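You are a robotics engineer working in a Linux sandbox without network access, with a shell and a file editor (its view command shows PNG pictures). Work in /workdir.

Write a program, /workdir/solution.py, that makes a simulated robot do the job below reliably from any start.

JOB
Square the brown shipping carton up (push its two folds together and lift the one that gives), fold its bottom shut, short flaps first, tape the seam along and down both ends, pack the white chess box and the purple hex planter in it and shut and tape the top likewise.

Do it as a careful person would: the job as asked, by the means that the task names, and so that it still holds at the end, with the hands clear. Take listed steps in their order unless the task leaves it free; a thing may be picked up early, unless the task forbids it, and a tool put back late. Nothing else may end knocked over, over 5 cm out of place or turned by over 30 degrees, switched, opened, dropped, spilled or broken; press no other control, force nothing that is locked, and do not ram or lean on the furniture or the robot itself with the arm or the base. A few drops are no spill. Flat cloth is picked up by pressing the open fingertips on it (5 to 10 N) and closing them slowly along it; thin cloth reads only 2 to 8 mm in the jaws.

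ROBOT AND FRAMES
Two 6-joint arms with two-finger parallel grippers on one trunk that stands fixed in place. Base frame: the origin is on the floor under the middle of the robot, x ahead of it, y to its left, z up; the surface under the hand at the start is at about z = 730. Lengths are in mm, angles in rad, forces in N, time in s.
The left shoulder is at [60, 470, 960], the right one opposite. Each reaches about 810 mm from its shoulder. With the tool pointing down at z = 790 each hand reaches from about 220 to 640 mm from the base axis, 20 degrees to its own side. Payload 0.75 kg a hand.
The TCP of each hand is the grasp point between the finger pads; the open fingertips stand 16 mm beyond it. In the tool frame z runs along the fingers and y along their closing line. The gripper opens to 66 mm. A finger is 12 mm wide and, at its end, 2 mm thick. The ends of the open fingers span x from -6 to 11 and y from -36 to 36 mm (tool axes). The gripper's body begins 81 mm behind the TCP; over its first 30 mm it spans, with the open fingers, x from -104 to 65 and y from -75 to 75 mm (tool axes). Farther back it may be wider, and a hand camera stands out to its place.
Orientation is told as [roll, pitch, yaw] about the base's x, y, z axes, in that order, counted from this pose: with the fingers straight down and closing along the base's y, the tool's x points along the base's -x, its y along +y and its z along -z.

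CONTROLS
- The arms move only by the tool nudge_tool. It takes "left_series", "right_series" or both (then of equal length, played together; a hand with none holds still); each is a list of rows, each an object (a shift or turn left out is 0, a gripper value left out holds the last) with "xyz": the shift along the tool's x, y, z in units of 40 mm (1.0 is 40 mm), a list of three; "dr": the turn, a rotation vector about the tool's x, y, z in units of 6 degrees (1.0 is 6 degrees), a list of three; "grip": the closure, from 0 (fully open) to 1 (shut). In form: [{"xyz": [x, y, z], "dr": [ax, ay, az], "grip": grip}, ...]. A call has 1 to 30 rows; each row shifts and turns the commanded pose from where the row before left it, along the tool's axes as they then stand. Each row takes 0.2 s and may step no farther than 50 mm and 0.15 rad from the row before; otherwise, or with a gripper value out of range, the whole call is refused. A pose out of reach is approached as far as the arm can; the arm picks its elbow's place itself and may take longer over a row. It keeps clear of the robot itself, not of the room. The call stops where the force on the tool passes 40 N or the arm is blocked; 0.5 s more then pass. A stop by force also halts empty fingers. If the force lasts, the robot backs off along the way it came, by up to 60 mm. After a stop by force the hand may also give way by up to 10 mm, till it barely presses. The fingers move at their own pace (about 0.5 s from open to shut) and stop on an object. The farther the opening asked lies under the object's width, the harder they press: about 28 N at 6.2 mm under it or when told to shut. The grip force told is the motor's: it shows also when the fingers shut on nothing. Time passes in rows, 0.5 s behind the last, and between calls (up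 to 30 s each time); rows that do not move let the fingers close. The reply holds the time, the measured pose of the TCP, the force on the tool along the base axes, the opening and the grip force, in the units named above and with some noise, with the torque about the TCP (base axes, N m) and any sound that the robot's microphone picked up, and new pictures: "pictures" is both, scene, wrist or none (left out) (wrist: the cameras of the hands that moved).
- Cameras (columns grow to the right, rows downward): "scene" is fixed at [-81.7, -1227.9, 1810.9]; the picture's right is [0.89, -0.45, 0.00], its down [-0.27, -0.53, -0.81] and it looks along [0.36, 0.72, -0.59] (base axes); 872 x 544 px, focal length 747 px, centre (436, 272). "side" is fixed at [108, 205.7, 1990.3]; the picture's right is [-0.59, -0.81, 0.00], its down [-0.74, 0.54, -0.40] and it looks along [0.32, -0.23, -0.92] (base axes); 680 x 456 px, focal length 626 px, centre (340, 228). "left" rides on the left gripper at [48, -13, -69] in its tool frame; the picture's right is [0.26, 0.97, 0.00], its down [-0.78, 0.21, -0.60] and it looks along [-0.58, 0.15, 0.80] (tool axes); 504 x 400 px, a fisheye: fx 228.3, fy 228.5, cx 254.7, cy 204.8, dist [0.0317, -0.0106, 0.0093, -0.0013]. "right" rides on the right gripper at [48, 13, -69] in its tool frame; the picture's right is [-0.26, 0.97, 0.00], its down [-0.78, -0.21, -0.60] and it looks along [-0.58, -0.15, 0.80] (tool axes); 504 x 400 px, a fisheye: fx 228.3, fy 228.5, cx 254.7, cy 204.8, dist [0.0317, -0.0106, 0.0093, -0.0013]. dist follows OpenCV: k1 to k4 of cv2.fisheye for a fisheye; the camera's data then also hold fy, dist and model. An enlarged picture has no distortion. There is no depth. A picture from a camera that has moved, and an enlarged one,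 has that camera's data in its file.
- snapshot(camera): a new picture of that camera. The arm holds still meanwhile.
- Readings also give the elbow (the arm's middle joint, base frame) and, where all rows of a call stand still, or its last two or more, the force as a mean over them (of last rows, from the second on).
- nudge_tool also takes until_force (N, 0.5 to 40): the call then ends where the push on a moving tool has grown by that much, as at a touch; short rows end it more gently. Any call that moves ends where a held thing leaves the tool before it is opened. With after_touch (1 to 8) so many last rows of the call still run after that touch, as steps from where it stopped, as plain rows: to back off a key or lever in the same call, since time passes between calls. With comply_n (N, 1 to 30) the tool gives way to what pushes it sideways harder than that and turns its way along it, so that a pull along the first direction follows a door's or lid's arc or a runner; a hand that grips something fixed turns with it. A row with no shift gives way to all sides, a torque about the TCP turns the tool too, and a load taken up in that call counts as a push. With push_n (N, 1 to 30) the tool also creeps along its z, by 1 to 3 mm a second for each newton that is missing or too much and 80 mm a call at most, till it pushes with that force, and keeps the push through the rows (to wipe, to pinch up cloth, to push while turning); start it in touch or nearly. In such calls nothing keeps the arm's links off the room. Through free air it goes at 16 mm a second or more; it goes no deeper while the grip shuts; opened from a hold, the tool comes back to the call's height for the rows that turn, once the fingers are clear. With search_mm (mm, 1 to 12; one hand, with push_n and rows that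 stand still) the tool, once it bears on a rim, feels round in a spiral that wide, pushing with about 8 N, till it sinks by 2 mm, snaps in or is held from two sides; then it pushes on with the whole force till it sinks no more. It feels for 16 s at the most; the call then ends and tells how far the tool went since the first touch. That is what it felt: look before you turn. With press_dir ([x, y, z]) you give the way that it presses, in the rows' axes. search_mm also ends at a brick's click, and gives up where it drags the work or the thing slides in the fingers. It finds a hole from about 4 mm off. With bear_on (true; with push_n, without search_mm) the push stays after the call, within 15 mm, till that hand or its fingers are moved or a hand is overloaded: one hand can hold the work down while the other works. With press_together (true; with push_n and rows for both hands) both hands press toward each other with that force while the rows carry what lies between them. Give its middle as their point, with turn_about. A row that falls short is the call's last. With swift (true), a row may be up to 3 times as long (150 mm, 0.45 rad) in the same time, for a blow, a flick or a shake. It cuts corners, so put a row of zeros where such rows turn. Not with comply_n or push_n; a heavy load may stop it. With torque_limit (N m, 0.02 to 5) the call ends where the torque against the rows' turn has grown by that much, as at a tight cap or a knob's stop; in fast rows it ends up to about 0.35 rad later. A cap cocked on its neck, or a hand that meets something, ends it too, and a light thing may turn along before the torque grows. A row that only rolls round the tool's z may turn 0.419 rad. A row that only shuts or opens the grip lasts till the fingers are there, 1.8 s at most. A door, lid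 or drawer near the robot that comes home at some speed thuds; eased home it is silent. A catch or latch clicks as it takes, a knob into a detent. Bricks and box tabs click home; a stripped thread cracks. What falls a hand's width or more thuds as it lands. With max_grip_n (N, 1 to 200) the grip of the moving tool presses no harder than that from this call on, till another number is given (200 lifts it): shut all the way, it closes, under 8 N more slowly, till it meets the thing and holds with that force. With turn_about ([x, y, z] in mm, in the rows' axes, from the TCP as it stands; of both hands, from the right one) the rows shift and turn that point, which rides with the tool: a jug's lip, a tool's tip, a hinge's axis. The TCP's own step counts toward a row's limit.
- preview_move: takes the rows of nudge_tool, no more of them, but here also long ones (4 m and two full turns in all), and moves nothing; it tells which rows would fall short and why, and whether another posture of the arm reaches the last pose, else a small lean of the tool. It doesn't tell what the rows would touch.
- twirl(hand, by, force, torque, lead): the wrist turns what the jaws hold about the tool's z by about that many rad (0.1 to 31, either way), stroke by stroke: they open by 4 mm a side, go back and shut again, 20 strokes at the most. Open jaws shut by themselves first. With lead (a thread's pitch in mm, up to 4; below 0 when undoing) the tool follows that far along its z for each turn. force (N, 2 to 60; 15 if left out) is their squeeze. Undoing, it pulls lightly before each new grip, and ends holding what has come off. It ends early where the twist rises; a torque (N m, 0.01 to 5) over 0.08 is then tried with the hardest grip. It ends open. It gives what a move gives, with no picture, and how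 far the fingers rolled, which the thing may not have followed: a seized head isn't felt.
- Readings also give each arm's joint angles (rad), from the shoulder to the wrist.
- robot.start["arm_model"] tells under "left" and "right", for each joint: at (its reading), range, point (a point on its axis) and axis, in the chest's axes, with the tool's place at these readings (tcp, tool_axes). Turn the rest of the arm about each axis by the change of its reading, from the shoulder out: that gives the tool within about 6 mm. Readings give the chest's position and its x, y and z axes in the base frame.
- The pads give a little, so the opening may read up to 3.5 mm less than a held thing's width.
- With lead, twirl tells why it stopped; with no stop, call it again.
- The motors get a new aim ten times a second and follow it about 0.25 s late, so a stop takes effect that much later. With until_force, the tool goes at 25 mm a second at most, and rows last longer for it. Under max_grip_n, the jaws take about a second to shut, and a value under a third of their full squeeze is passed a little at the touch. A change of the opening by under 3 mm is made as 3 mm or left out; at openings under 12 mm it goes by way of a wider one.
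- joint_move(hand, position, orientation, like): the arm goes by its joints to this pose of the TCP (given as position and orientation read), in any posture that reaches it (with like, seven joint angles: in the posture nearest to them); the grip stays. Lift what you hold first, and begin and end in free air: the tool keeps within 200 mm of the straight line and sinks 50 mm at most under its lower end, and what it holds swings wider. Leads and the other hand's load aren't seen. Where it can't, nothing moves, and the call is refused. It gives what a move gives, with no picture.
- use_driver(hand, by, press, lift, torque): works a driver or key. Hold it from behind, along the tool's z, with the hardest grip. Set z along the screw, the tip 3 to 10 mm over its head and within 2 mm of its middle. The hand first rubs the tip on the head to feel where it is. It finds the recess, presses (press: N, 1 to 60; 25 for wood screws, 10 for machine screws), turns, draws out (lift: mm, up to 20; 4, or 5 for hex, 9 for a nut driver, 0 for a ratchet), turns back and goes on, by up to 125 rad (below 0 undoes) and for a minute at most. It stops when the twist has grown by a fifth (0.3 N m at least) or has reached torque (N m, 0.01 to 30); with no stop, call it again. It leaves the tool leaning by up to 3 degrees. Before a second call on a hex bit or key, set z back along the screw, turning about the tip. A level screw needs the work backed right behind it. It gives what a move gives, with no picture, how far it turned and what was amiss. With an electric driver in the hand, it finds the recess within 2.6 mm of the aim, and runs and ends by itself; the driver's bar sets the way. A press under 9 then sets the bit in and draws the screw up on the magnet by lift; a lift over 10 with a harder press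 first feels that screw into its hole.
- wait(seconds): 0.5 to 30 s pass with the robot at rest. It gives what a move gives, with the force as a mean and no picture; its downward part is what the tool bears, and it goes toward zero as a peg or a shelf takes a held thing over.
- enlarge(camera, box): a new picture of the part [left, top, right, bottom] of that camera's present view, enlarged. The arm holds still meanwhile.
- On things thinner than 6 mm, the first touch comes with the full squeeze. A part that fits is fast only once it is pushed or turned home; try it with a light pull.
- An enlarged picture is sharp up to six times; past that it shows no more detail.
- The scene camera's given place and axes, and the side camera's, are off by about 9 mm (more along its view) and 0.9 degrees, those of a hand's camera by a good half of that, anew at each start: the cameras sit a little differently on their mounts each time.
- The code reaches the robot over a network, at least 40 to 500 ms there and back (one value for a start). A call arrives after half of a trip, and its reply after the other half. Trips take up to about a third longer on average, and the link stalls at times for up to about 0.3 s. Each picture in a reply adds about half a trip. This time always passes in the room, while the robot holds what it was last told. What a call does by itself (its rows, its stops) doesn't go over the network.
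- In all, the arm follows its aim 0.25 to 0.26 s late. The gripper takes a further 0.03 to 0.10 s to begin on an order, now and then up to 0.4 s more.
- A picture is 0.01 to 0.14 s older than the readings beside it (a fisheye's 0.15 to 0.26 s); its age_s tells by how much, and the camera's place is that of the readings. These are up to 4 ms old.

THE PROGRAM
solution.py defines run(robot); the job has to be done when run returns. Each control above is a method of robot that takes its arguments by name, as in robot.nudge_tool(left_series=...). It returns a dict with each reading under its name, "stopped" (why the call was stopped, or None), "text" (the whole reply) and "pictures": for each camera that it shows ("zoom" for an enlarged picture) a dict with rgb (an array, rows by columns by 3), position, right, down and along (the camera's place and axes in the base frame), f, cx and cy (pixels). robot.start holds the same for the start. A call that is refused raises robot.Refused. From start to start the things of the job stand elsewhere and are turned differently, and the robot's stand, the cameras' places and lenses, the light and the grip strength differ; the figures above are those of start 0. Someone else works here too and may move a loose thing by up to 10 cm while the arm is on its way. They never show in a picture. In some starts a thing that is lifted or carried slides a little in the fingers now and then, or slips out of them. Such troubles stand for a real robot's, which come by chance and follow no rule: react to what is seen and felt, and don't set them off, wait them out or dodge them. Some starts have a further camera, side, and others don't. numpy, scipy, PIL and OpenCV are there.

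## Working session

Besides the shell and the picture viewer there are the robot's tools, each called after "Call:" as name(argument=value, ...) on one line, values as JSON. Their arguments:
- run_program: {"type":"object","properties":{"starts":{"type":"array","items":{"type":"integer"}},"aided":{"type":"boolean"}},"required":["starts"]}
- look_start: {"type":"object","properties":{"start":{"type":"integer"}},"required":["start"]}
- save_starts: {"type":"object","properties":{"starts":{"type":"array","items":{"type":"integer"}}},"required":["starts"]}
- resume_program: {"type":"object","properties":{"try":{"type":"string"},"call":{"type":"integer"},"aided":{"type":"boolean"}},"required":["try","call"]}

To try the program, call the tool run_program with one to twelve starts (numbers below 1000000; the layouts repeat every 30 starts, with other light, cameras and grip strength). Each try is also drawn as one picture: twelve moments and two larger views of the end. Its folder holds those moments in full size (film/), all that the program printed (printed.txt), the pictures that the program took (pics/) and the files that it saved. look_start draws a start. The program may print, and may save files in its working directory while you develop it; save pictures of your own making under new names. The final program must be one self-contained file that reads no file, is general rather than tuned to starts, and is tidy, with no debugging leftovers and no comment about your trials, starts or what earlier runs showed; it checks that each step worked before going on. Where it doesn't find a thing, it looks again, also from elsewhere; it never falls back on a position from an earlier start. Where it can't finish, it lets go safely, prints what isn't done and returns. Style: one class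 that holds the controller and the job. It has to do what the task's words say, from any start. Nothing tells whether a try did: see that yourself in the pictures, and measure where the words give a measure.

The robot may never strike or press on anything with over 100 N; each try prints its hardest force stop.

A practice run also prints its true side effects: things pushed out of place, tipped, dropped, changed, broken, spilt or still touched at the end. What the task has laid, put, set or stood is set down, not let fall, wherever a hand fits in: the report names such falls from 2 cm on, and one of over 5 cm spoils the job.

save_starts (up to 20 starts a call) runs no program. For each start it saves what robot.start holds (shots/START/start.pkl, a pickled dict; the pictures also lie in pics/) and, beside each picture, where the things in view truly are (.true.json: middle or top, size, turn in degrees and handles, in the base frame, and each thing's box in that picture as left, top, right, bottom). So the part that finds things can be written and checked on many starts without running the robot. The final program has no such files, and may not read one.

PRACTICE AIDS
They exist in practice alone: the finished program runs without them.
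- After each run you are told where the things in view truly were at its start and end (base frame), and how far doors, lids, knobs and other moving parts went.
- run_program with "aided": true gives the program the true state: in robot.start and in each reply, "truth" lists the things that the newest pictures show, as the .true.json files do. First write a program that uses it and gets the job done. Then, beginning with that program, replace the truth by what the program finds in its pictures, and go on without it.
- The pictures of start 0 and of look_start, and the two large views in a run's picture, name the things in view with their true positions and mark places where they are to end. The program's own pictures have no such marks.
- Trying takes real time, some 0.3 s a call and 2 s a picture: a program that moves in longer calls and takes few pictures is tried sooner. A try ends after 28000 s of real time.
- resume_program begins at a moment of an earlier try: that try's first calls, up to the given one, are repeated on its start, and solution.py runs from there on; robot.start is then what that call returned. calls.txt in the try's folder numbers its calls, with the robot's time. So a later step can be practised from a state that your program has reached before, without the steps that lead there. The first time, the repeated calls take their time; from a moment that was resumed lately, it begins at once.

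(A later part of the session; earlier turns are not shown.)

```bash
cd /workdir; cat src/50_flat.py dev/hook.py; ls tests; cat tests/all.py tests/drop.py; cat /tmp/k2.py
```

```text
    # ------------------------------------------------------------------ from flat to standing

    FLAT_PLACE, FLAT_HEADING = vec(412, -165, 0), -90.0

    def see_flat(self):
        views = []
        for side in (vec(-0.2, -0.3, 1), vec(-0.5, 0.2, 1), vec(0.2, -0.6, 1)):
            views.append(self.peek("right", self.carton.p, side, 320))
            found = self.fit_carton(views, self.carton)
            for place in self.spot("carton", views)[:int(found.share < 0.8)]:
                place[2] -= 180 * round((place[2] - heading(self.carton.R[:, 0])) / 180)
                found = self.fit_carton(views, self.flat(*place))
            if found.share > 0.8 and found.count > 50:
                return self.note_carton(found.carton)
        raise Unfinished("the flat carton isn't to be seen")

    def pressing(self, hand, points):
        """The poses in which shut fingers, leaning no more than they must, pass through these points."""
        out = unit((np.mean(points, 0) - self.SHOULDER[hand]) * LEVEL)
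        frames = [(tilt, frame(out * sin(tilt) - Z * cos(tilt), np.cross(Z, out))) for tilt in (12, 20, 28, 36, 44)]
        return self.choose(hand, [(tilt, [self.at_tip(p, R, 1) for p in points]) for tilt, R in frames])

    def slide_flat(self, spots, to, by):
        """Presses on the flat at spots (by hand, from its middle), and so moves it and turns it."""
        middle = self.carton.p * LEVEL + Z * (TABLE + 12)
        ways = {h: self.pressing(h, [middle + (to - middle) * LEVEL * share + turn(Z, by * share) @ spot
                                     for share in np.linspace(0, 1, 5)]) for h, spot in spots.items()}
        for h, (first, *_) in ways.items():
            self.travel(h, first._replace(p=first.p + Z * 35))
        if self.move(**{h: w[0]._replace(push=-Z * 9) for h, w in ways.items()}, step=12):
            self.move(**{h: [way._replace(push=-Z * 9) for way in w] for h, w in ways.items()}, step=16)
        self.move(**{h: [self.shifted(h, Z * z) for z in (0, 2, 5, 10, 45)] for h in ways})
        self.note_carton(self.flat(*to[:2], heading(self.carton.R[:, 0]) + by))

    def arrange_flat(self):
        """Lays the flat between the hands, its bottom flaps toward the robot."""
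        for _ in range(14):
            by, off = wrap(self.FLAT_HEADING - heading(self.carton.R[:, 0])), (self.carton.p - self.FLAT_PLACE) * LEVEL
            if abs(by) < 5 and abs(off[0]) < 15 and abs(off[1]) < 30:
                return
            if abs(by) < 5 or norm(off - Y * 40) > 70:
                self.slide_flat({"right": np.zeros(3)}, self.FLAT_PLACE + Y * 40 * (abs(by) >= 5), 0)
            else:
                stroke = by / np.ceil(abs(by) / 55)
                line = toward(90 - stroke / 2)
                self.slide_flat({"left": line * 100, "right": line * -80}, self.FLAT_PLACE + Y * 40 * (stroke != by), stroke)
                self.travel("left", Way(vec(400, 150, 920), DOWN))
            self.see_flat()
        raise Unfinished("the flat carton can't be laid straight")

    def see_carton(self, hand, sides, distance=300, angles=(), **freedom):
        """Looks at the carton from these sides, and from more till the pictures agree with one shape and place."""
        views = [self.peek(hand, self.carton.p + Z * 30, side, distance) for side in sides]
        guesses = [self.carton._replace(angle=angle) for angle in angles or [self.carton.angle]]
        best = self.fit_carton(views, guesses[0], **freedom, reaches=(36, 24, 16, 10, 6, 4, 3))
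        for side in (Z, turn(Z, 60) @ sides[0], turn(Z, -60) @ sides[0], None):
            if best.share > 0.7:
                self.note_carton(best.carton)
                return views
            if side is not None:
                views.append(self.peek(hand, self.carton.p, side, distance + 60))
                points = self.grid(self.carton.p[2] - TABLE)
                card = self.likeness(views, points, self.MARKS["carton"][0]) > 0
                card &= np.linalg.norm(points - self.carton.p, axis=-1) < 300
                middle = points[card].mean(0) if card.any() else self.carton.p
                best = max((self.fit_carton(views, guess, **freedom, reaches=(40, 32, 24, 16, 10, 6))
                            for guess in [best.carton, *guesses, *(guess._replace(p=middle) for guess in guesses)]),
                           key=lambda found: found.share)
                best = self.fit_carton(views, best.carton, **freedom)
        raise Unfinished("the carton isn't as expected")

    def bar_left_fold(self):
        """Plants the left fingertips on the table beside the left fold."""
        u = self.carton.R[:, 0]
        fold = (self.carton.p - u * (self.LENGTH + self.WIDTH * cos(self.carton.angle)) / 2) * LEVEL + Z * TABLE
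        above, near, planted = self.choose("left", [
            (0, [self.at_tip(fold - u * gap + Z * z, frame(u * sin(40) - Z * cos(40), side * u), 1)
                 for gap, z in ((30, 35), (10, 9), (10, 1))]) for side in (1, -1)])
        self.travel("left", above)
        self.move(left=near, step=12)
        self.move(left=planted._replace(push=-Z * 7), step=4)

    def fork(self, crease, angle, tilt, push, out=0, up=0, inner=False):
        """The open right hand with a fingertip at the right fold, when the walls stand at an angle."""
        u = self.carton.R[:, 0]
        R = turn(u, min(tilt - 4, 0) * -1.2) @ frame(-u * sin(tilt) - Z * cos(tilt), -u)
        fold = crease + (u * cos(angle) + Z * sin(angle)) * self.WIDTH
        return Way(fold + u * out + Z * up - R @ vec(2.5, 33 if inner else -33, 16), R, 0, push)

    # For each try at opening the flat: how far above its hinge the right finger meets the fold, and its push.
    OPENINGS = ((0.5, 8), (-0.3, 9), (1, 9), (0.3, 10), (-1.3, 10), (1.9, 10), (-0.5, 8), (0.8, 10))

    def see_tube(self):
        self.see_carton("right", [vec(-1, -0.2, 0.8), vec(-0.2, -0.6, 1)], angles=(self.carton.angle, 60, 30), angle=15)

    def walls_parted(self, crease, angle):
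        """Whether the hands' cameras show the walls at about this angle, and not a flat that has been lifted as a whole."""
        middle = crease + self.carton.R[:, 0] * (self.WIDTH * cos(angle) - self.LENGTH) / 2
        found = self.fit_carton([self.look(hand) for hand in HANDS], self.carton._replace(p=middle, angle=angle),
                                angle=8, reaches=(40, 32, 24, 16, 10, 6, 4))
        log("  parted", self.lastfit, found.shares)
        return found.share > 0.6 and found.carton.angle > angle - 12

    def lift_right_fold(self):
        """Pushes the two folds together and lifts the right one till the walls part; gives the crease below it and their angle.

        While the carton is quite flat, the finger has to meet the fold at the height of its hinge; once it is ajar, from below.
        """
        planted, up = self.goal["left"], -3

        def crease():
            middle = self.carton.p * LEVEL + Z * (TABLE + self.PLY)
            return middle + u * ((self.tip("left") - middle) @ u + self.LENGTH + 3)

        def bracing(force):
            return planted._replace(push=planted.push + u * force * 0.6)

        for height, force in self.OPENINGS * 2:
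            u, ajar = self.carton.R[:, 0], self.carton.angle > 4.5
            start = self.carton.angle if ajar else 2
            if ajar:
                up, force = (-8, 2) if start > 25 else (-5, force - 3)
            lifted, eased = np.clip(start + 25, 32, 87), min(force, 4.5)
            self.travel("right", self.fork(crease(), start, 22, None, 32, 30))
            for _ in range(4):
                self.move(left=planted, right=self.fork(crease(), start, 22, None, 28, up), step=10)
                self.settle("right", 0.8)
                self.move(left=[planted, bracing(force)], step=6,
                          right=[self.fork(crease(), start, 22, push, out, up) for push, out in ((None, 4), (-u * force, -6))])
                p, R = self.pose("right")
                miss = 0 if ajar else (p + R @ vec(2.5, -33, 16) - crease())[2] - self.WIDTH * sin(start) - height
                self.probe(f"pushed {up:.1f} miss{miss:.1f}")
                if abs(miss) < 1.2:
                    break
                up = np.clip(up - np.clip(0.6 * miss, -2, 2), -8, 2)
            if abs(miss) < 3:
                self.move(right=[self.fork(crease(), start + (lifted - start) * share, 22,
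                                           -u * (force + (eased - force) * share ** 2), 0, up)
                                 for share in (0.25, 0.5, 0.75, 1)], left=bracing(eased), step=5)
                self.probe(f"lifted {start:.0f}")
                if start > 25 or self.walls_parted(crease(), lifted):
                    self.move(left=planted)
                    return crease(), lifted
                self.move(right=[self.fork(crease(), angle, 22, None, out) for angle, out in ((16, 7), (4, 4))], step=12)
            self.move(left=planted, right=[self.fork(crease(), start, 22, None, 28, above) for above in (2, 30)], step=12)
            self.see_tube()
        raise Unfinished("the flat carton doesn't open")

    def overfold(self, crease, start):
        """Leads the right fold round till the walls stand square, and presses them on to their stop to set the creases."""
        u = self.carton.R[:, 0]
        self.move(right=[self.fork(crease, angle, min(22, 43 - angle * 0.35), -u * 1.5, 0, -4)
                         for angle in np.linspace(start, 89, 6)[1:]], step=8)
        self.move(right=self.fork(crease, 89, 6, -Z * 13, -65, self.PLY, inner=True), step=4)
        self.probe("pressed")
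        self.move(left=[self.shifted("left", by) for by in (Z * 12, Z * 50 - u * 60, Z * 130 - u * 170)], step=25)
        self.probe("left off")
        self.move(right=[self.fork(crease, angle, tilt, -Z * press, -65, self.PLY, inner=True) for angle, tilt, press in (
            (98, 4, 12), (107, 2, 10), (116, -4, 8), (125, -9, 6), (135, -9, 6), (135, -9, 9))], step=10)
        self.probe("over")
        self.call("wait", seconds=4)
        self.move(right=[self.fork(crease, angle, -9, None, -65, self.PLY + up, inner=True)
                         for angle, up in ((134, 0), (122, 2), (110, 6), (100, 14), (95, 50))], step=12)
        self.probe("released")
        self.note_carton(self.rested(self.carton._replace(p=crease - u * self.LENGTH / 2, angle=86.0)))

    def square(self):
        for _ in range(6):
            self.bar_left_fold()
            astray = self.tip("left")[1] - self.FLAT_PLACE[1] - 190
            if astray > 45:
                self.move(left=[self.shifted("left", Z * 8), self.shifted("left", Z * 8 - Y * astray),
                                self.shifted("left", Z * 130)], step=15)
                self.note_carton(self.carton._replace(p=self.carton.p - Y * (astray - 10)))
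            else:
                self.overfold(*self.lift_right_fold())
            self.see_tube()
            if self.carton.angle > 85:
                return
        raise Unfinished("the carton doesn't stay square")

    WORK_PLACE, WORK_HEADING = vec(340, -151, 0), -43.0

    def stand_up(self):
        """Pinches the upper wall through the near opening, and stands the tube on its far flaps."""
        tube = self.carton
        u, v, _ = tube.R.T
        edge = self.hinges(tube)[3][0] - v * 120.5

        def hook(inward, height, tilt):
            along, up = v * cos(tilt) - Z * sin(tilt), v * sin(tilt) + Z * cos(tilt)
            return Way(edge + v * inward + Z * height - along * 16 + up * 33, frame(along, -up), 0)

        def raised(share, height):
            M = turn(Z, wrap(self.WORK_HEADING - heading(u)) * max(0, 2 * share - 1)) @ turn(-u, 90 * min(1, 2 * share))
            return self.rested(tube._replace(p=tube.p + (self.WORK_PLACE - tube.p) * share, R=M @ tube.R), height)

        grip = Way((edge + v * 72 - tube.p) @ tube.R, tube.R.T @ frame(v, -Z))
        self.travel("right", hook(-20, 60, 46))
        self.move(right=hook(-20, -22, 40), step=20)
        self.settle("right")
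        self.move(right=[hook(10, -25, 34), hook(45, -26, 24), hook(80, -25, 14)], step=15)
        self.grip("right", 1)
        self.probe("pinched")
        self.move(right=[self.holding(raised(share, 26), grip) for share in np.linspace(0.1, 1, 19)], step=25)
        self.probe("raised")
        self.move(right=self.holding(raised(1, -1), grip), step=8)
        self.grip("right", 0.6)
        self.move(right=self.shifted("right", Z * 120))
        self.note_carton(raised(1, 0))
        self.see_standing()

# ---- development only
import sys, os, json, pickle, time, copy, glob, traceback
sys.path.insert(0,'/workdir/dev')
import lib as L
from lib import I, log, A
np.set_printoptions(precision=2, suppress=True, linewidth=200)
def pack(o):
    if isinstance(o,tuple) and hasattr(o,'_fields'): return ('#'+type(o).__name__,[pack(x) for x in o])
    if isinstance(o,dict): return {k:pack(v) for k,v in o.items()}
    if isinstance(o,list): return [pack(x) for x in o]
    return copy.deepcopy(o)
def unpack(o):
    if isinstance(o,tuple) and len(o)==2 and isinstance(o[0],str) and o[0][0]=='#': return globals()[o[0][1:]](*map(unpack,o[1]))
    if isinstance(o,dict): return {k:unpack(v) for k,v in o.items()}
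    if isinstance(o,list): return [unpack(x) for x in o]
    return o
class Dev(CartonPacker):
    SKIP=('last','robot','reading','truth','fresh','n','states','t0','tag')
    def __init__(s,robot):
        s.truth={}; s.fresh={}; s.n=0; s.states=[]; s.t0=time.time(); s.absorb(robot.start); s.tag=''
        CartonPacker.__init__(s,robot)
    def restore(s,run,tag=None):
        M=[m for f in glob.glob(f'/workdir/runs/{run}*/marks.pkl') for m in pickle.load(open(f,'rb')) if tag in (None,m[0])]
        t,clock,q,d=min(M,key=lambda m:abs(m[1]-s.reading['clock'])+20*norm(m[2]-np.r_[s.angles('left'),s.angles('right')]))
        s.__dict__.update(unpack(d)); log('restored',t,round(clock-s.reading['clock'],1))
    def mark(s,tag):
        s.states.append((tag,s.reading['clock'],np.r_[s.angles('left'),s.angles('right')],pack({k:v for k,v in s.__dict__.items() if k not in s.SKIP})))
        pickle.dump(s.states,open('marks.pkl','wb')); log(f"[{s.n} t={s.reading['clock']:.1f}] ==== {tag} (real {time.time()-s.t0:.0f})")
    def absorb(s,r):
        if r.get('truth'):
            s.fresh={L.short(t['name']):t for t in r['truth']}; s.truth.update(s.fresh)
    def call(s,name,**k):
        s.n+=1; r=CartonPacker.call(s,name,**k); s.absorb(r)
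        for l in r.get('text','').split('\n'):
            if (l.startswith('heard') and 'rip' not in l) or 'out of reach' in l or 'fell short' in l: log('   ',l[:150],f"t={s.reading['clock']:.1f}")
        if r.get('stopped'): log(f"    STOP t={s.reading['clock']:.1f}",r['stopped'][:110])
        if r.get('pictures'):
            with open('shots.txt','a') as f: print(json.dumps({'n':s.n,'clock':s.reading['clock'],'cams':list(r['pictures']),'pose':{h:[s.reading[h+k] for k in ('_position','_orientation','_width')] for h in HANDS},'q':{h:s.angles(h) for h in HANDS},'errors':s.errors,'truth':r.get('truth')},default=lambda a:np.asarray(a).tolist()),file=f)
        return r
    def box(s): return L.true_box(s.fresh)[:4]
    def theta(s): return L.true_box(s.fresh)[4]
    folds=L.Ctl.angles
    def st(s,tag='',hands=HANDS):
        out=f"[{s.n} t={s.reading['clock']:.1f}] {tag}"
        for h in hands: out+=f" |{h[0]} p{I(s.pose(h)[0])} lag{I(s.lag(h))} w{s.width(h):.0f}"
        log(out)
    def bs(s,tag,hands=HANDS):
        c,u,v,w=s.box(); s.st(f"{tag} {s.folds()} c{I(c)} u{I(u*100)} v{I(v*100)}",hands)
    FULL={'chess box':'white chess box','planter':'purple hex planter','tape gun':'blue tape gun'}
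    off=np.zeros(3); first=0
    def locate(s,name,views,near=None,known=False):
        ok=CartonPacker.locate(s,name,views,near,known); t=s.truth.get(s.FULL[name]); out=f'  locate {name[:5]} {ok}'
        if ok and t:
            P=s.places[name]; p=vec(t['centre'])+(turn(Z,t['yaw'])@vec(35.5,8.5,0) if name=='tape gun' else 0)
            out+=f" at{I(P.p[:2])} err{I((P.p-p-s.off)[:2])} {wrap(heading(P.R[:,0])-t['yaw']+30*(name=='planter'),60 if name=='planter' else 180):.0f}"
        if name=='tape gun' and s.gun_fallen and t and s.last:
            f=s.last; ce=f.p+f.R@vec(-35.5,-8.5,29)-s.off; out=f"  locate fallen {ok} {f.share:.2f}/{f.count} at{I(f.p)} miss{I(vec(norm(ce-t['centre']),norm(ce+f.R@vec(-93.3,-18.4,0)-t['handles'][0]),np.degrees(np.arccos(f.R[2,2]))-t.get('tilt',0)))}"
        log(out); return ok
    def fit_carton(s,views,guess,*a,**k):
        f=CartonPacker.fit_carton(s,views,guess,*a,**k); K=f.carton; out=f"  carton {f.share:.2f}/{f.count} at{I(K.p)} az{heading(K.R[:,0]):.0f} w{K.angle:.0f} {I(K.flaps[0])}{I(K.flaps[1])}"
        if s.fresh:
            p,u,v,w=s.box(); out+=f" err{I(K.p-p-s.off)} {wrap(heading(K.R[:,0])-heading(u)):.1f} true {s.folds()}"+(f" tilt{np.degrees(np.arccos(np.abs(vec(u[2],v[2],w[2])).max())):.0f}" if np.abs(vec(u[2],v[2],w[2])).max()<.999 else '')
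        s.fits=getattr(s,'fits',0)+1; s.lastfit=out; return f
    def note_carton(s,K):
        CartonPacker.note_carton(s,K)
        if getattr(s,'fits',0): log(s.lastfit+(f' ({s.fits} fits)' if s.fits>1 else '')); s.fits=0
    def probe(s,tag,hand='right'):
        s.call('snapshot',camera='scene'); s.bs(tag)
    def take_stock(s):
        CartonPacker.take_stock(s); s.off=(s.carton.p-L.true_box(s.truth)[0])*LEVEL; log('offset',s.off)
START=int(__import__('re').findall(r'start(\d+)',os.getcwd()+' start0')[0])
def run(robot):
    s=Dev(robot)
    try: test(s)
    except Exception: log(''.join(l for l in traceback.format_exc().splitlines(1) if '~~' not in l and '^^' not in l)[-330:],getattr(s,'lastfit',''))
    log(f"[{s.n} t={s.reading['clock']:.1f}] end (real {time.time()-s.t0:.0f})")
from scipy.optimize import least_squares
def gun_true(s):
    g=s.truth['blue tape gun']; G0=s.pose('right')[1]@s.gun.R.T; d=A(g['handles'][0])-A(g['centre'])
    def f(w):
        G=spin(w)@G0
        return np.r_[G@A(-93.3,-18.4,0)-d,(np.degrees(np.arccos(G[2,2]))-g['tilt'])*1.5,w*3]
    G=spin(least_squares(f,np.zeros(3)).x)@G0
    return A(g['centre'])+s.off+G@(A(35.5,8.5,-29)+s.ROLLER),G
def roller(s,tag=''):
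    r,G=gun_true(s); p,u,v,w=L.true_box(s.truth)[:4]; _,e,n=s.rim(); e=unit(u*LEVEL)*np.sign(u@e); n=np.cross(e,Z); F=np.array([e,n,Z]); top=p+s.off+Z*54.3
    rips=s.rips()
    log(f"{tag} rol{I(F@(r-top))} err{I(F@(s.tip('right')-r))} lag{I(F@s.lag('right'))} tr{I(F@s.trim['right'])}{' F%.1f'%(e@s.felt('right')) if abs(e@(r-top))>112 else ''} g{np.degrees(np.arctan2(-G[:,0]@e,-G[2,0])):.0f} ax{G[2,2]*57:.0f} c{I(F[:2]@(top-s.rim()[0]))} {s.folds()[4:].split(' T')[0] if s.upper_end()==0 else s.folds()[s.folds().find('T'):]} t{np.degrees(np.arcsin(s.gun.R[0,2])):.0f} R{rips}{'' if 'blue tape gun' in s.fresh else '?'}")
Dev.roller=roller
def see_gun(s,free=True):
    CartonPacker.see_gun(s,free); f=s.last
    if not free and f.share>.55: return f
    r,G=gun_true(s); e=np.degrees(twist((s.pose('right')[1]@s.gun.R.T).T@G))
    log(f"  gun {f.share:.2f}/{f.count} p{I(s.gun.p)} tilt{np.degrees(np.arcsin(s.gun.R[0,2])):.0f} err{I((s.tip('right')-r)@G)} rot{I(e)} lag{I(s.lag('right'))}"); return f
Dev.see_gun=see_gun

def give(s,h='right'): return (1000*(s.joints(h,*s.aim[h])-s.angles(h)-s.sag(h,s.true_angles(h)))).round(0)
def zoom(s,cam,p,size):
    P=s.call('snapshot',camera=cam)['pictures'][cam]; d=np.array([P[k] for k in ('right','down','along')])@(vec(p)-P['position']); u=vec(P['cx'],P['cy'])+P['f']*d[:2]/d[2]; r=P['f']*size/d[2]
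    s.call('enlarge',camera=cam,box=[int(a) for a in (u[0]-r,u[1]-r*.75,u[0]+r,u[1]+r*.75)])
Dev.zoom=zoom

def item(s,name,tag=''):
    s.call('snapshot',camera='scene'); t=s.truth[s.FULL[name]]; p,u,v,w=L.true_box(s.truth)[:4]; _,e,n=s.rim(); e=unit(u*LEVEL)*np.sign(u@e); n=np.cross(e,Z); F=np.array([e,n,Z]); o=p*LEVEL+Z*730
    log(f"[{s.n} t={s.reading['clock']:.1f}] {tag} {name[:5]}{I(F@(A(t['centre'])-o))} yaw{wrap(t['yaw']-heading(e),180):.0f} tilt{t.get('tilt',0):.0f}{'' if s.FULL[name] in s.fresh else '?'} tcp{I(F@(s.pose('left')[0]-o-s.off))} lag{I(F@s.lag('left'))} w{s.width('left'):.0f} c{I(F[:2]@(p+s.off-s.carton.p))} {s.folds()}")
Dev.item=item
ajar.py
all.py
common.py
drop.py
flip.py
open.py
t.py
v.py
def test(c):
    c.run()

def gunst(c,tag):
    t=c.truth['blue tape gun']; log(f"[{c.n} t={c.reading['clock']:.0f}] ## {tag} gun{I(A(t['centre']))} yaw{t['yaw']:.0f} tilt{t.get('tilt',0):.0f}")
def gprobe(c,tag,hand='right'): c.call('snapshot',camera='scene'); gunst(c,tag+f" w{c.width('right'):.0f}")
turn0=turn; FLIP=[0]
def turn(axis,deg): return turn0(axis,-deg if FLIP[0] and deg==45 and sys._getframe(1).f_code.co_name=='fetch_gun' else deg)
def test(c):
    for step in (c.take_stock,c.lay_out,c.square,c.stand_up,c.fold_flaps): step()
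    c.mark('folded'); c.park('left')
    Dev.probe=gprobe; gunst(c,'first')
    for k in range(4):
        FLIP[0]=0
        with suppress(Slipped):
            c.take_gun()
            w=c.station(-125,-45,0,50); _,along,across=c.rim(); lean=(35,10,25,35)[k]
            w=Way(w.p+Z*10-across*(120,150,180,200)[k],turn(along,lean)@w.R)
            if k==3: w=Way(vec(520,-450,960),turn(Y,30)@turn(X,-100)@c.gun.R)
            if c.margin('right',[w])<.05: w=Way(vec(480,-420,1000),turn(Z,45)@turn(Y,88)@c.gun.R)
            c.travel('right',w,25)
            c.move(right=c.goal['right']._replace(grip=0)); c.move(right=c.shifted('right',-w.R[:,2]*25)); c.move(right=c.goal['right']._replace(grip=1))
        c.probe('dropped'); c.mark('drop'); FLIP[0]=k<3
        c.restore_gun(); c.probe('restored')
        c.see_standing()
exec(open('/workdir/dev/vis.py').read())
import glob,re,time
def marks(run):
    return pickle.load(open(glob.glob(f'/workdir/runs/{run}/marks.pkl')[0],'rb'))
def unpack(o):
    if isinstance(o,tuple) and len(o)==2 and isinstance(o[0],str) and o[0][0]=='#': return globals()[o[0][1:]](*map(unpack,o[1]))
    if isinstance(o,dict): return {k:unpack(v) for k,v in o.items()}
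    if isinstance(o,list): return [unpack(x) for x in o]
    return o
import json
from PIL import Image
def tape_views(run,every=1):
    M=marks(run); out=[]
    files={int(os.path.basename(f).split('_')[0]):f for f in glob.glob(f'/workdir/runs/{run}/pics/*_right.png')}
    calls=[l.split() for l in open(f'/workdir/runs/{run}/calls.txt')]
    nums=sorted(files); S=[json.loads(l) for l in open(f'/workdir/runs/{run}/shots.txt')]; S=[s for s in S if s['cams']==['right']]
    for s,n in zip(S,nums):
        g=[m for m in M if m[0]=='gun' and m[1]<s['clock']]
        if not g or not 15<s['pose']['right'][2]<30 or not s['pose']['left'][2]<45: continue
        out.append((s,files[n],g[-1][3]))
    for s,f,st in out[::every]:
        st=unpack(st); c.errors=st['errors']; c.tone=st['tone']
        for h in HANDS: c.reading[h+'_joint angles']=np.insert(vec(s['q'][h]),2,0); c.reading[h+'_width']=s['pose'][h][2]
        pic=json.load(open(f[:-3]+'json')); pic['rgb']=np.array(Image.open(f).convert('RGB'))
        v=c.develop('right',pic); v.rgb=pic['rgb']; v.st=st; v.clock=s['clock']
        T={L.short(t['name']):t for t in s['truth'] or []}
        try: v.box=L.true_box(T)[0]+st['off']
        except Exception: continue
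        c.carton=st['carton']; c.in_hand(st['gun']); c.in_hand(c.see_held('tape gun','right',v,c.gun,(6,1.5,4,4,10,5)) or c.gun)
        yield v
import os
if __name__=='__main__':
  ims=[]
  for run in sys.argv[1:]:
    line=run+': '
    for v in tape_views(run,2):
        K=v.st['carton']; mid,e,n=c.rim(); s=(c.tip('right')-mid)@e; true=(v.box-K.p)@n
        p,R=c.pose('right'); G=R@c.gun.R.T; gun=hiding(c.placed('tape gun',p-G@c.gun.p,G)); cam=c.camera('right',v.q)
        res=[]
        for d in (-22,0,22):
            def stage(x): return [(cam,c.panels(K._replace(p=K.p+n*(true+d+x[0])+Z*x[1],R=turn(Z,x[2])@K.R))+gun)]
            try:
                f=c.fit([v],stage,np.zeros(3),vec(20,.7,1),(32,24,16,10,6,4)); res.append(f'{d+f.x[0]:.0f}' if f.count else '-')
            except Exception as ex: res.append('x'); f=None
        line+=f" s{s:.0f}[{','.join(res)}]"+(f"{f.share:.1f}/{f.count}" if f else '')
        if f and len(ims)<8 and len(line)%2==0: ims.append(overlay(v.rgb,v,*stage(f.x)[0],k=1))
        if len(line)>520: break
    print(line)
  cv2.imwrite('/workdir/view/a.png',np.vstack([np.hstack(ims[i:i+3]) for i in (0,3)])[...,::-1])
```

```bash
cd /workdir; cp -r src src_096; tools/sum 096
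```

```text
20: <0@47> <1@90> L2>33 p0.79/33 <2@135> <3@151> f0 f1 f2 !!RuntimeError: the right hand has no posture for the next move end332
     Not done: shutting and taping its bottom, turning it over, packing it, turning it to the gun, shutting and taping its top (the right hand has no posture for the next move).
24: <0@47> <1@121> L2>33 p0.73/33 <2@154> <3@173> f0 STOP328(the held thing left th) f1 f2 f3 fo@228 heldB[90 90 88 90] gu@261 R3/5 R12/13 snap R3/5 tape0.6 <4@406> <5@446> ch@482 pl@511 <6@518> <7@533> STOP845(the held thing left th) f0 f1 f3 f2 fo@584 heldT[92 91 90 90] gu@619 R3/4 R12/13 snap R3/4 tape0.4 <8@753> end1175
     The carton is packed, shut and taped.
30: <0@47> <1@88> L2>34 p0.56/35 L11>38 p0.70/39 <2@158> <3@181> f0 f1 f2 f3 fo@237 heldB[90 90 88 90] gu@271 R3/4 R12/14 snap R3/5 tape0.9 <4@413> <5@451> ch@489 SLIP planter [296.15 195.89 827.35] 771.1 pl@540 <6@547> <7@562> STOP867(the held thing left th) f0 f1 f3 f2 fo@617 heldT[92 92 90 89] gu@652 R3/4 R12/14 snap R3/5 tape0.9 <8@793> end1203
     The carton is packed, shut and taped.
31: <0@47> <1@93> L2>34 p0.76/34 <2@138> <3@154> STOP310(the held thing left th) f0 f1 f2 f3 fo@227 heldB[90 90 89 90] gu@261 R3/5 R12/14 snap R3/4 tape1.0 <4@408> <5@450> ch@488 pl@525 <6@532> <7@549> f0 f1 f3 f2 fo@604 heldT[88 89 34 65] !!RuntimeError: the carton isn't as expected end1173
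     Not done: shutting and taping its top (the carton isn't as expected).
32: <0@47> <1@90> L2>34 p0.75/33 <2@123> <3@142> STOP260(the held thing left th) f0 f1 f2 f3 fo@193 heldB[93 90 89 90] gu@227 R3/4 R12/14 snap R3/5 tape0.7 <4@368> <5@406> ch@441 pl@475 <6@482> <7@497> STOP841(the held thing left th) f0 f1 f3 f2 fo@552 heldT[93 92 90 90] gu@589 R3/4 R12/13 snap R3/5 tape0.7 <8@729> end1211
     The carton is packed, shut and taped.
33: <0@47> <1@94> L2>34 p0.79/34 <2@127> <3@143> STOP254(the held thing left th) f0 STOP280(the held thing left th) f1 f2 f3 fo@201 heldB[90 90 89 90] gu@237 R3/5 R2/5 R1/3 snap R11/61 R12/26 snap R3/4 tape0.9 <4@659> <5@697> ch@733 pl@768 <6@775> <7@791> STOP1011(the held thing left th) f0 STOP1035(the held thing left th) f1 f3 f2 fo@847 heldT[91 91 90 89] gu@882 R3/5 R2/4 snap R11/55 R12/17 snap R3/4 tape1.0 <8@1227> end1502
     The carton is packed, shut and taped.
34: <0@47> <1@112> L2>33 p0.72/33 <2@159> <3@177> f0 STOP369(the held thing left th) f1 f2 f3 fo@230 heldB[90 90 89 90] gu@267 R3/4 R12/13 snap R3/4 tape0.9 <4@400> <5@442> ch@480 pl@514 <6@521> <7@536> f0 STOP997(the held thing left th) f1 f3 f2 fo@591 heldT[91 92 90 90] gu@626 R3/4 R12/14 snap R3/4 tape0.9 <8@760> end1351
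     The carton is packed, shut and taped.
35: <0@47> <1@83> L2>33 p0.62/34 <2@134> <3@153> f0 f1 f2 !!RuntimeError: the carton isn't as expected end340
     Not done: shutting and taping its bottom, turning it over, packing it, turning it to the gun, shutting and taping its top (the carton isn't as expected).
36: <0@47> <1@97> L2>33 p0.55/34 L11>37 p0.67/38 <2@152> <3@169> STOP334(the held thing left th) f0 STOP364(the held thing left th) f1 f2 f3 fo@225 heldB[90 90 89 90] gu@260 R3/4 R12/14 snap R3/4 tape0.9 <4@400> <5@440> ch@470 SLIP planter [301.84 196.64 827.57] 881.9 pl@516 <6@523> <7@541> STOP994(the held thing left th) f0 f1 f3 f2 fo@591 heldT[94 95 91 89] gu@626 R3/4 R2/4 R12/20 snap R3/5 tape0.9 <8@813> end1445
     The carton is packed, shut and taped.
37: <0@47> <1@85> L2>33 p0.60/34 <2@118> <3@137> f0 STOP276(the held thing left th) f1 f2 f3 fo@189 heldB[90 90 89 90] gu@225 R3/4 R12/14 snap R3/5 tape1.0 <4@366> <5@407> ch@444 pl@479 <6@486> <7@501> f0 STOP848(the held thing left th) f1 STOP876(the force on the tool ) f3 STOP940(the force on the tool ) f3 STOP999(the force on the tool ) f3 STOP1060(the force on the tool ) f3 STOP1118(the force on the tool ) f3 !!RuntimeError: a flap doesn't stay folded end1150
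     Not done: shutting and taping its top (a flap doesn't stay folded).
38: <0@47> <1@106> L2>18 p0.67/33 <2@151> <3@167> f0 f1 f2 f3 fo@213 heldB[92 93 89 91] gu@247 R3/5 snap R6/17 R1/8 R2/5 snap R0/8 R0/12 R0/11 snap R3/5 tape0.0 fo@595 heldB[91 92 90 90] gu@631 R3/4 snap R6/17 R0/12 R1/12 snap R0/6 R0/12 R0/2 R1/12 snap R0/7 tape0.0 fo@1027 heldB[92 93 90 90] gu@1063 R3/5 snap R6/17 R1/8 R12/43 R0/11 R0/9 snap R3/5 tape0.8 <4@1466> <5@1506> ch@1536 pl@1565 <6@1572> <7@1590> STOP2108(the force on the tool ) f0 STOP2134(the force on the tool ) f0 STOP2185(the force on the tool ) f0 STOP2213(the force on the tool ) f0 STOP2266(the force on the tool ) f0 !!RuntimeError: the carton isn't as expected end2310
     Not done: shutting and taping its top (the carton isn't as expected).
39: <0@47> <1@95> L2>33 p0.76/33 <2@128> <3@144> f0 f1 f1 f2 f3 fo@210 heldB[90 90 89 90] gu@247 R3/5 R12/13 R0/11 R0/3 snap R3/4 tape0.9 <4@446> <5@486> ch@522 pl@558 <6@565> <7@581> STOP878(the force on the tool ) f0 STOP902(the force on the tool ) f0 STOP950(the force on the tool ) f0 STOP975(the force on the tool ) f0 STOP1021(the force on the tool ) f0 !!RuntimeError: a flap doesn't stay folded end1044
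     Not done: shutting and taping its top (a flap doesn't stay folded).
```

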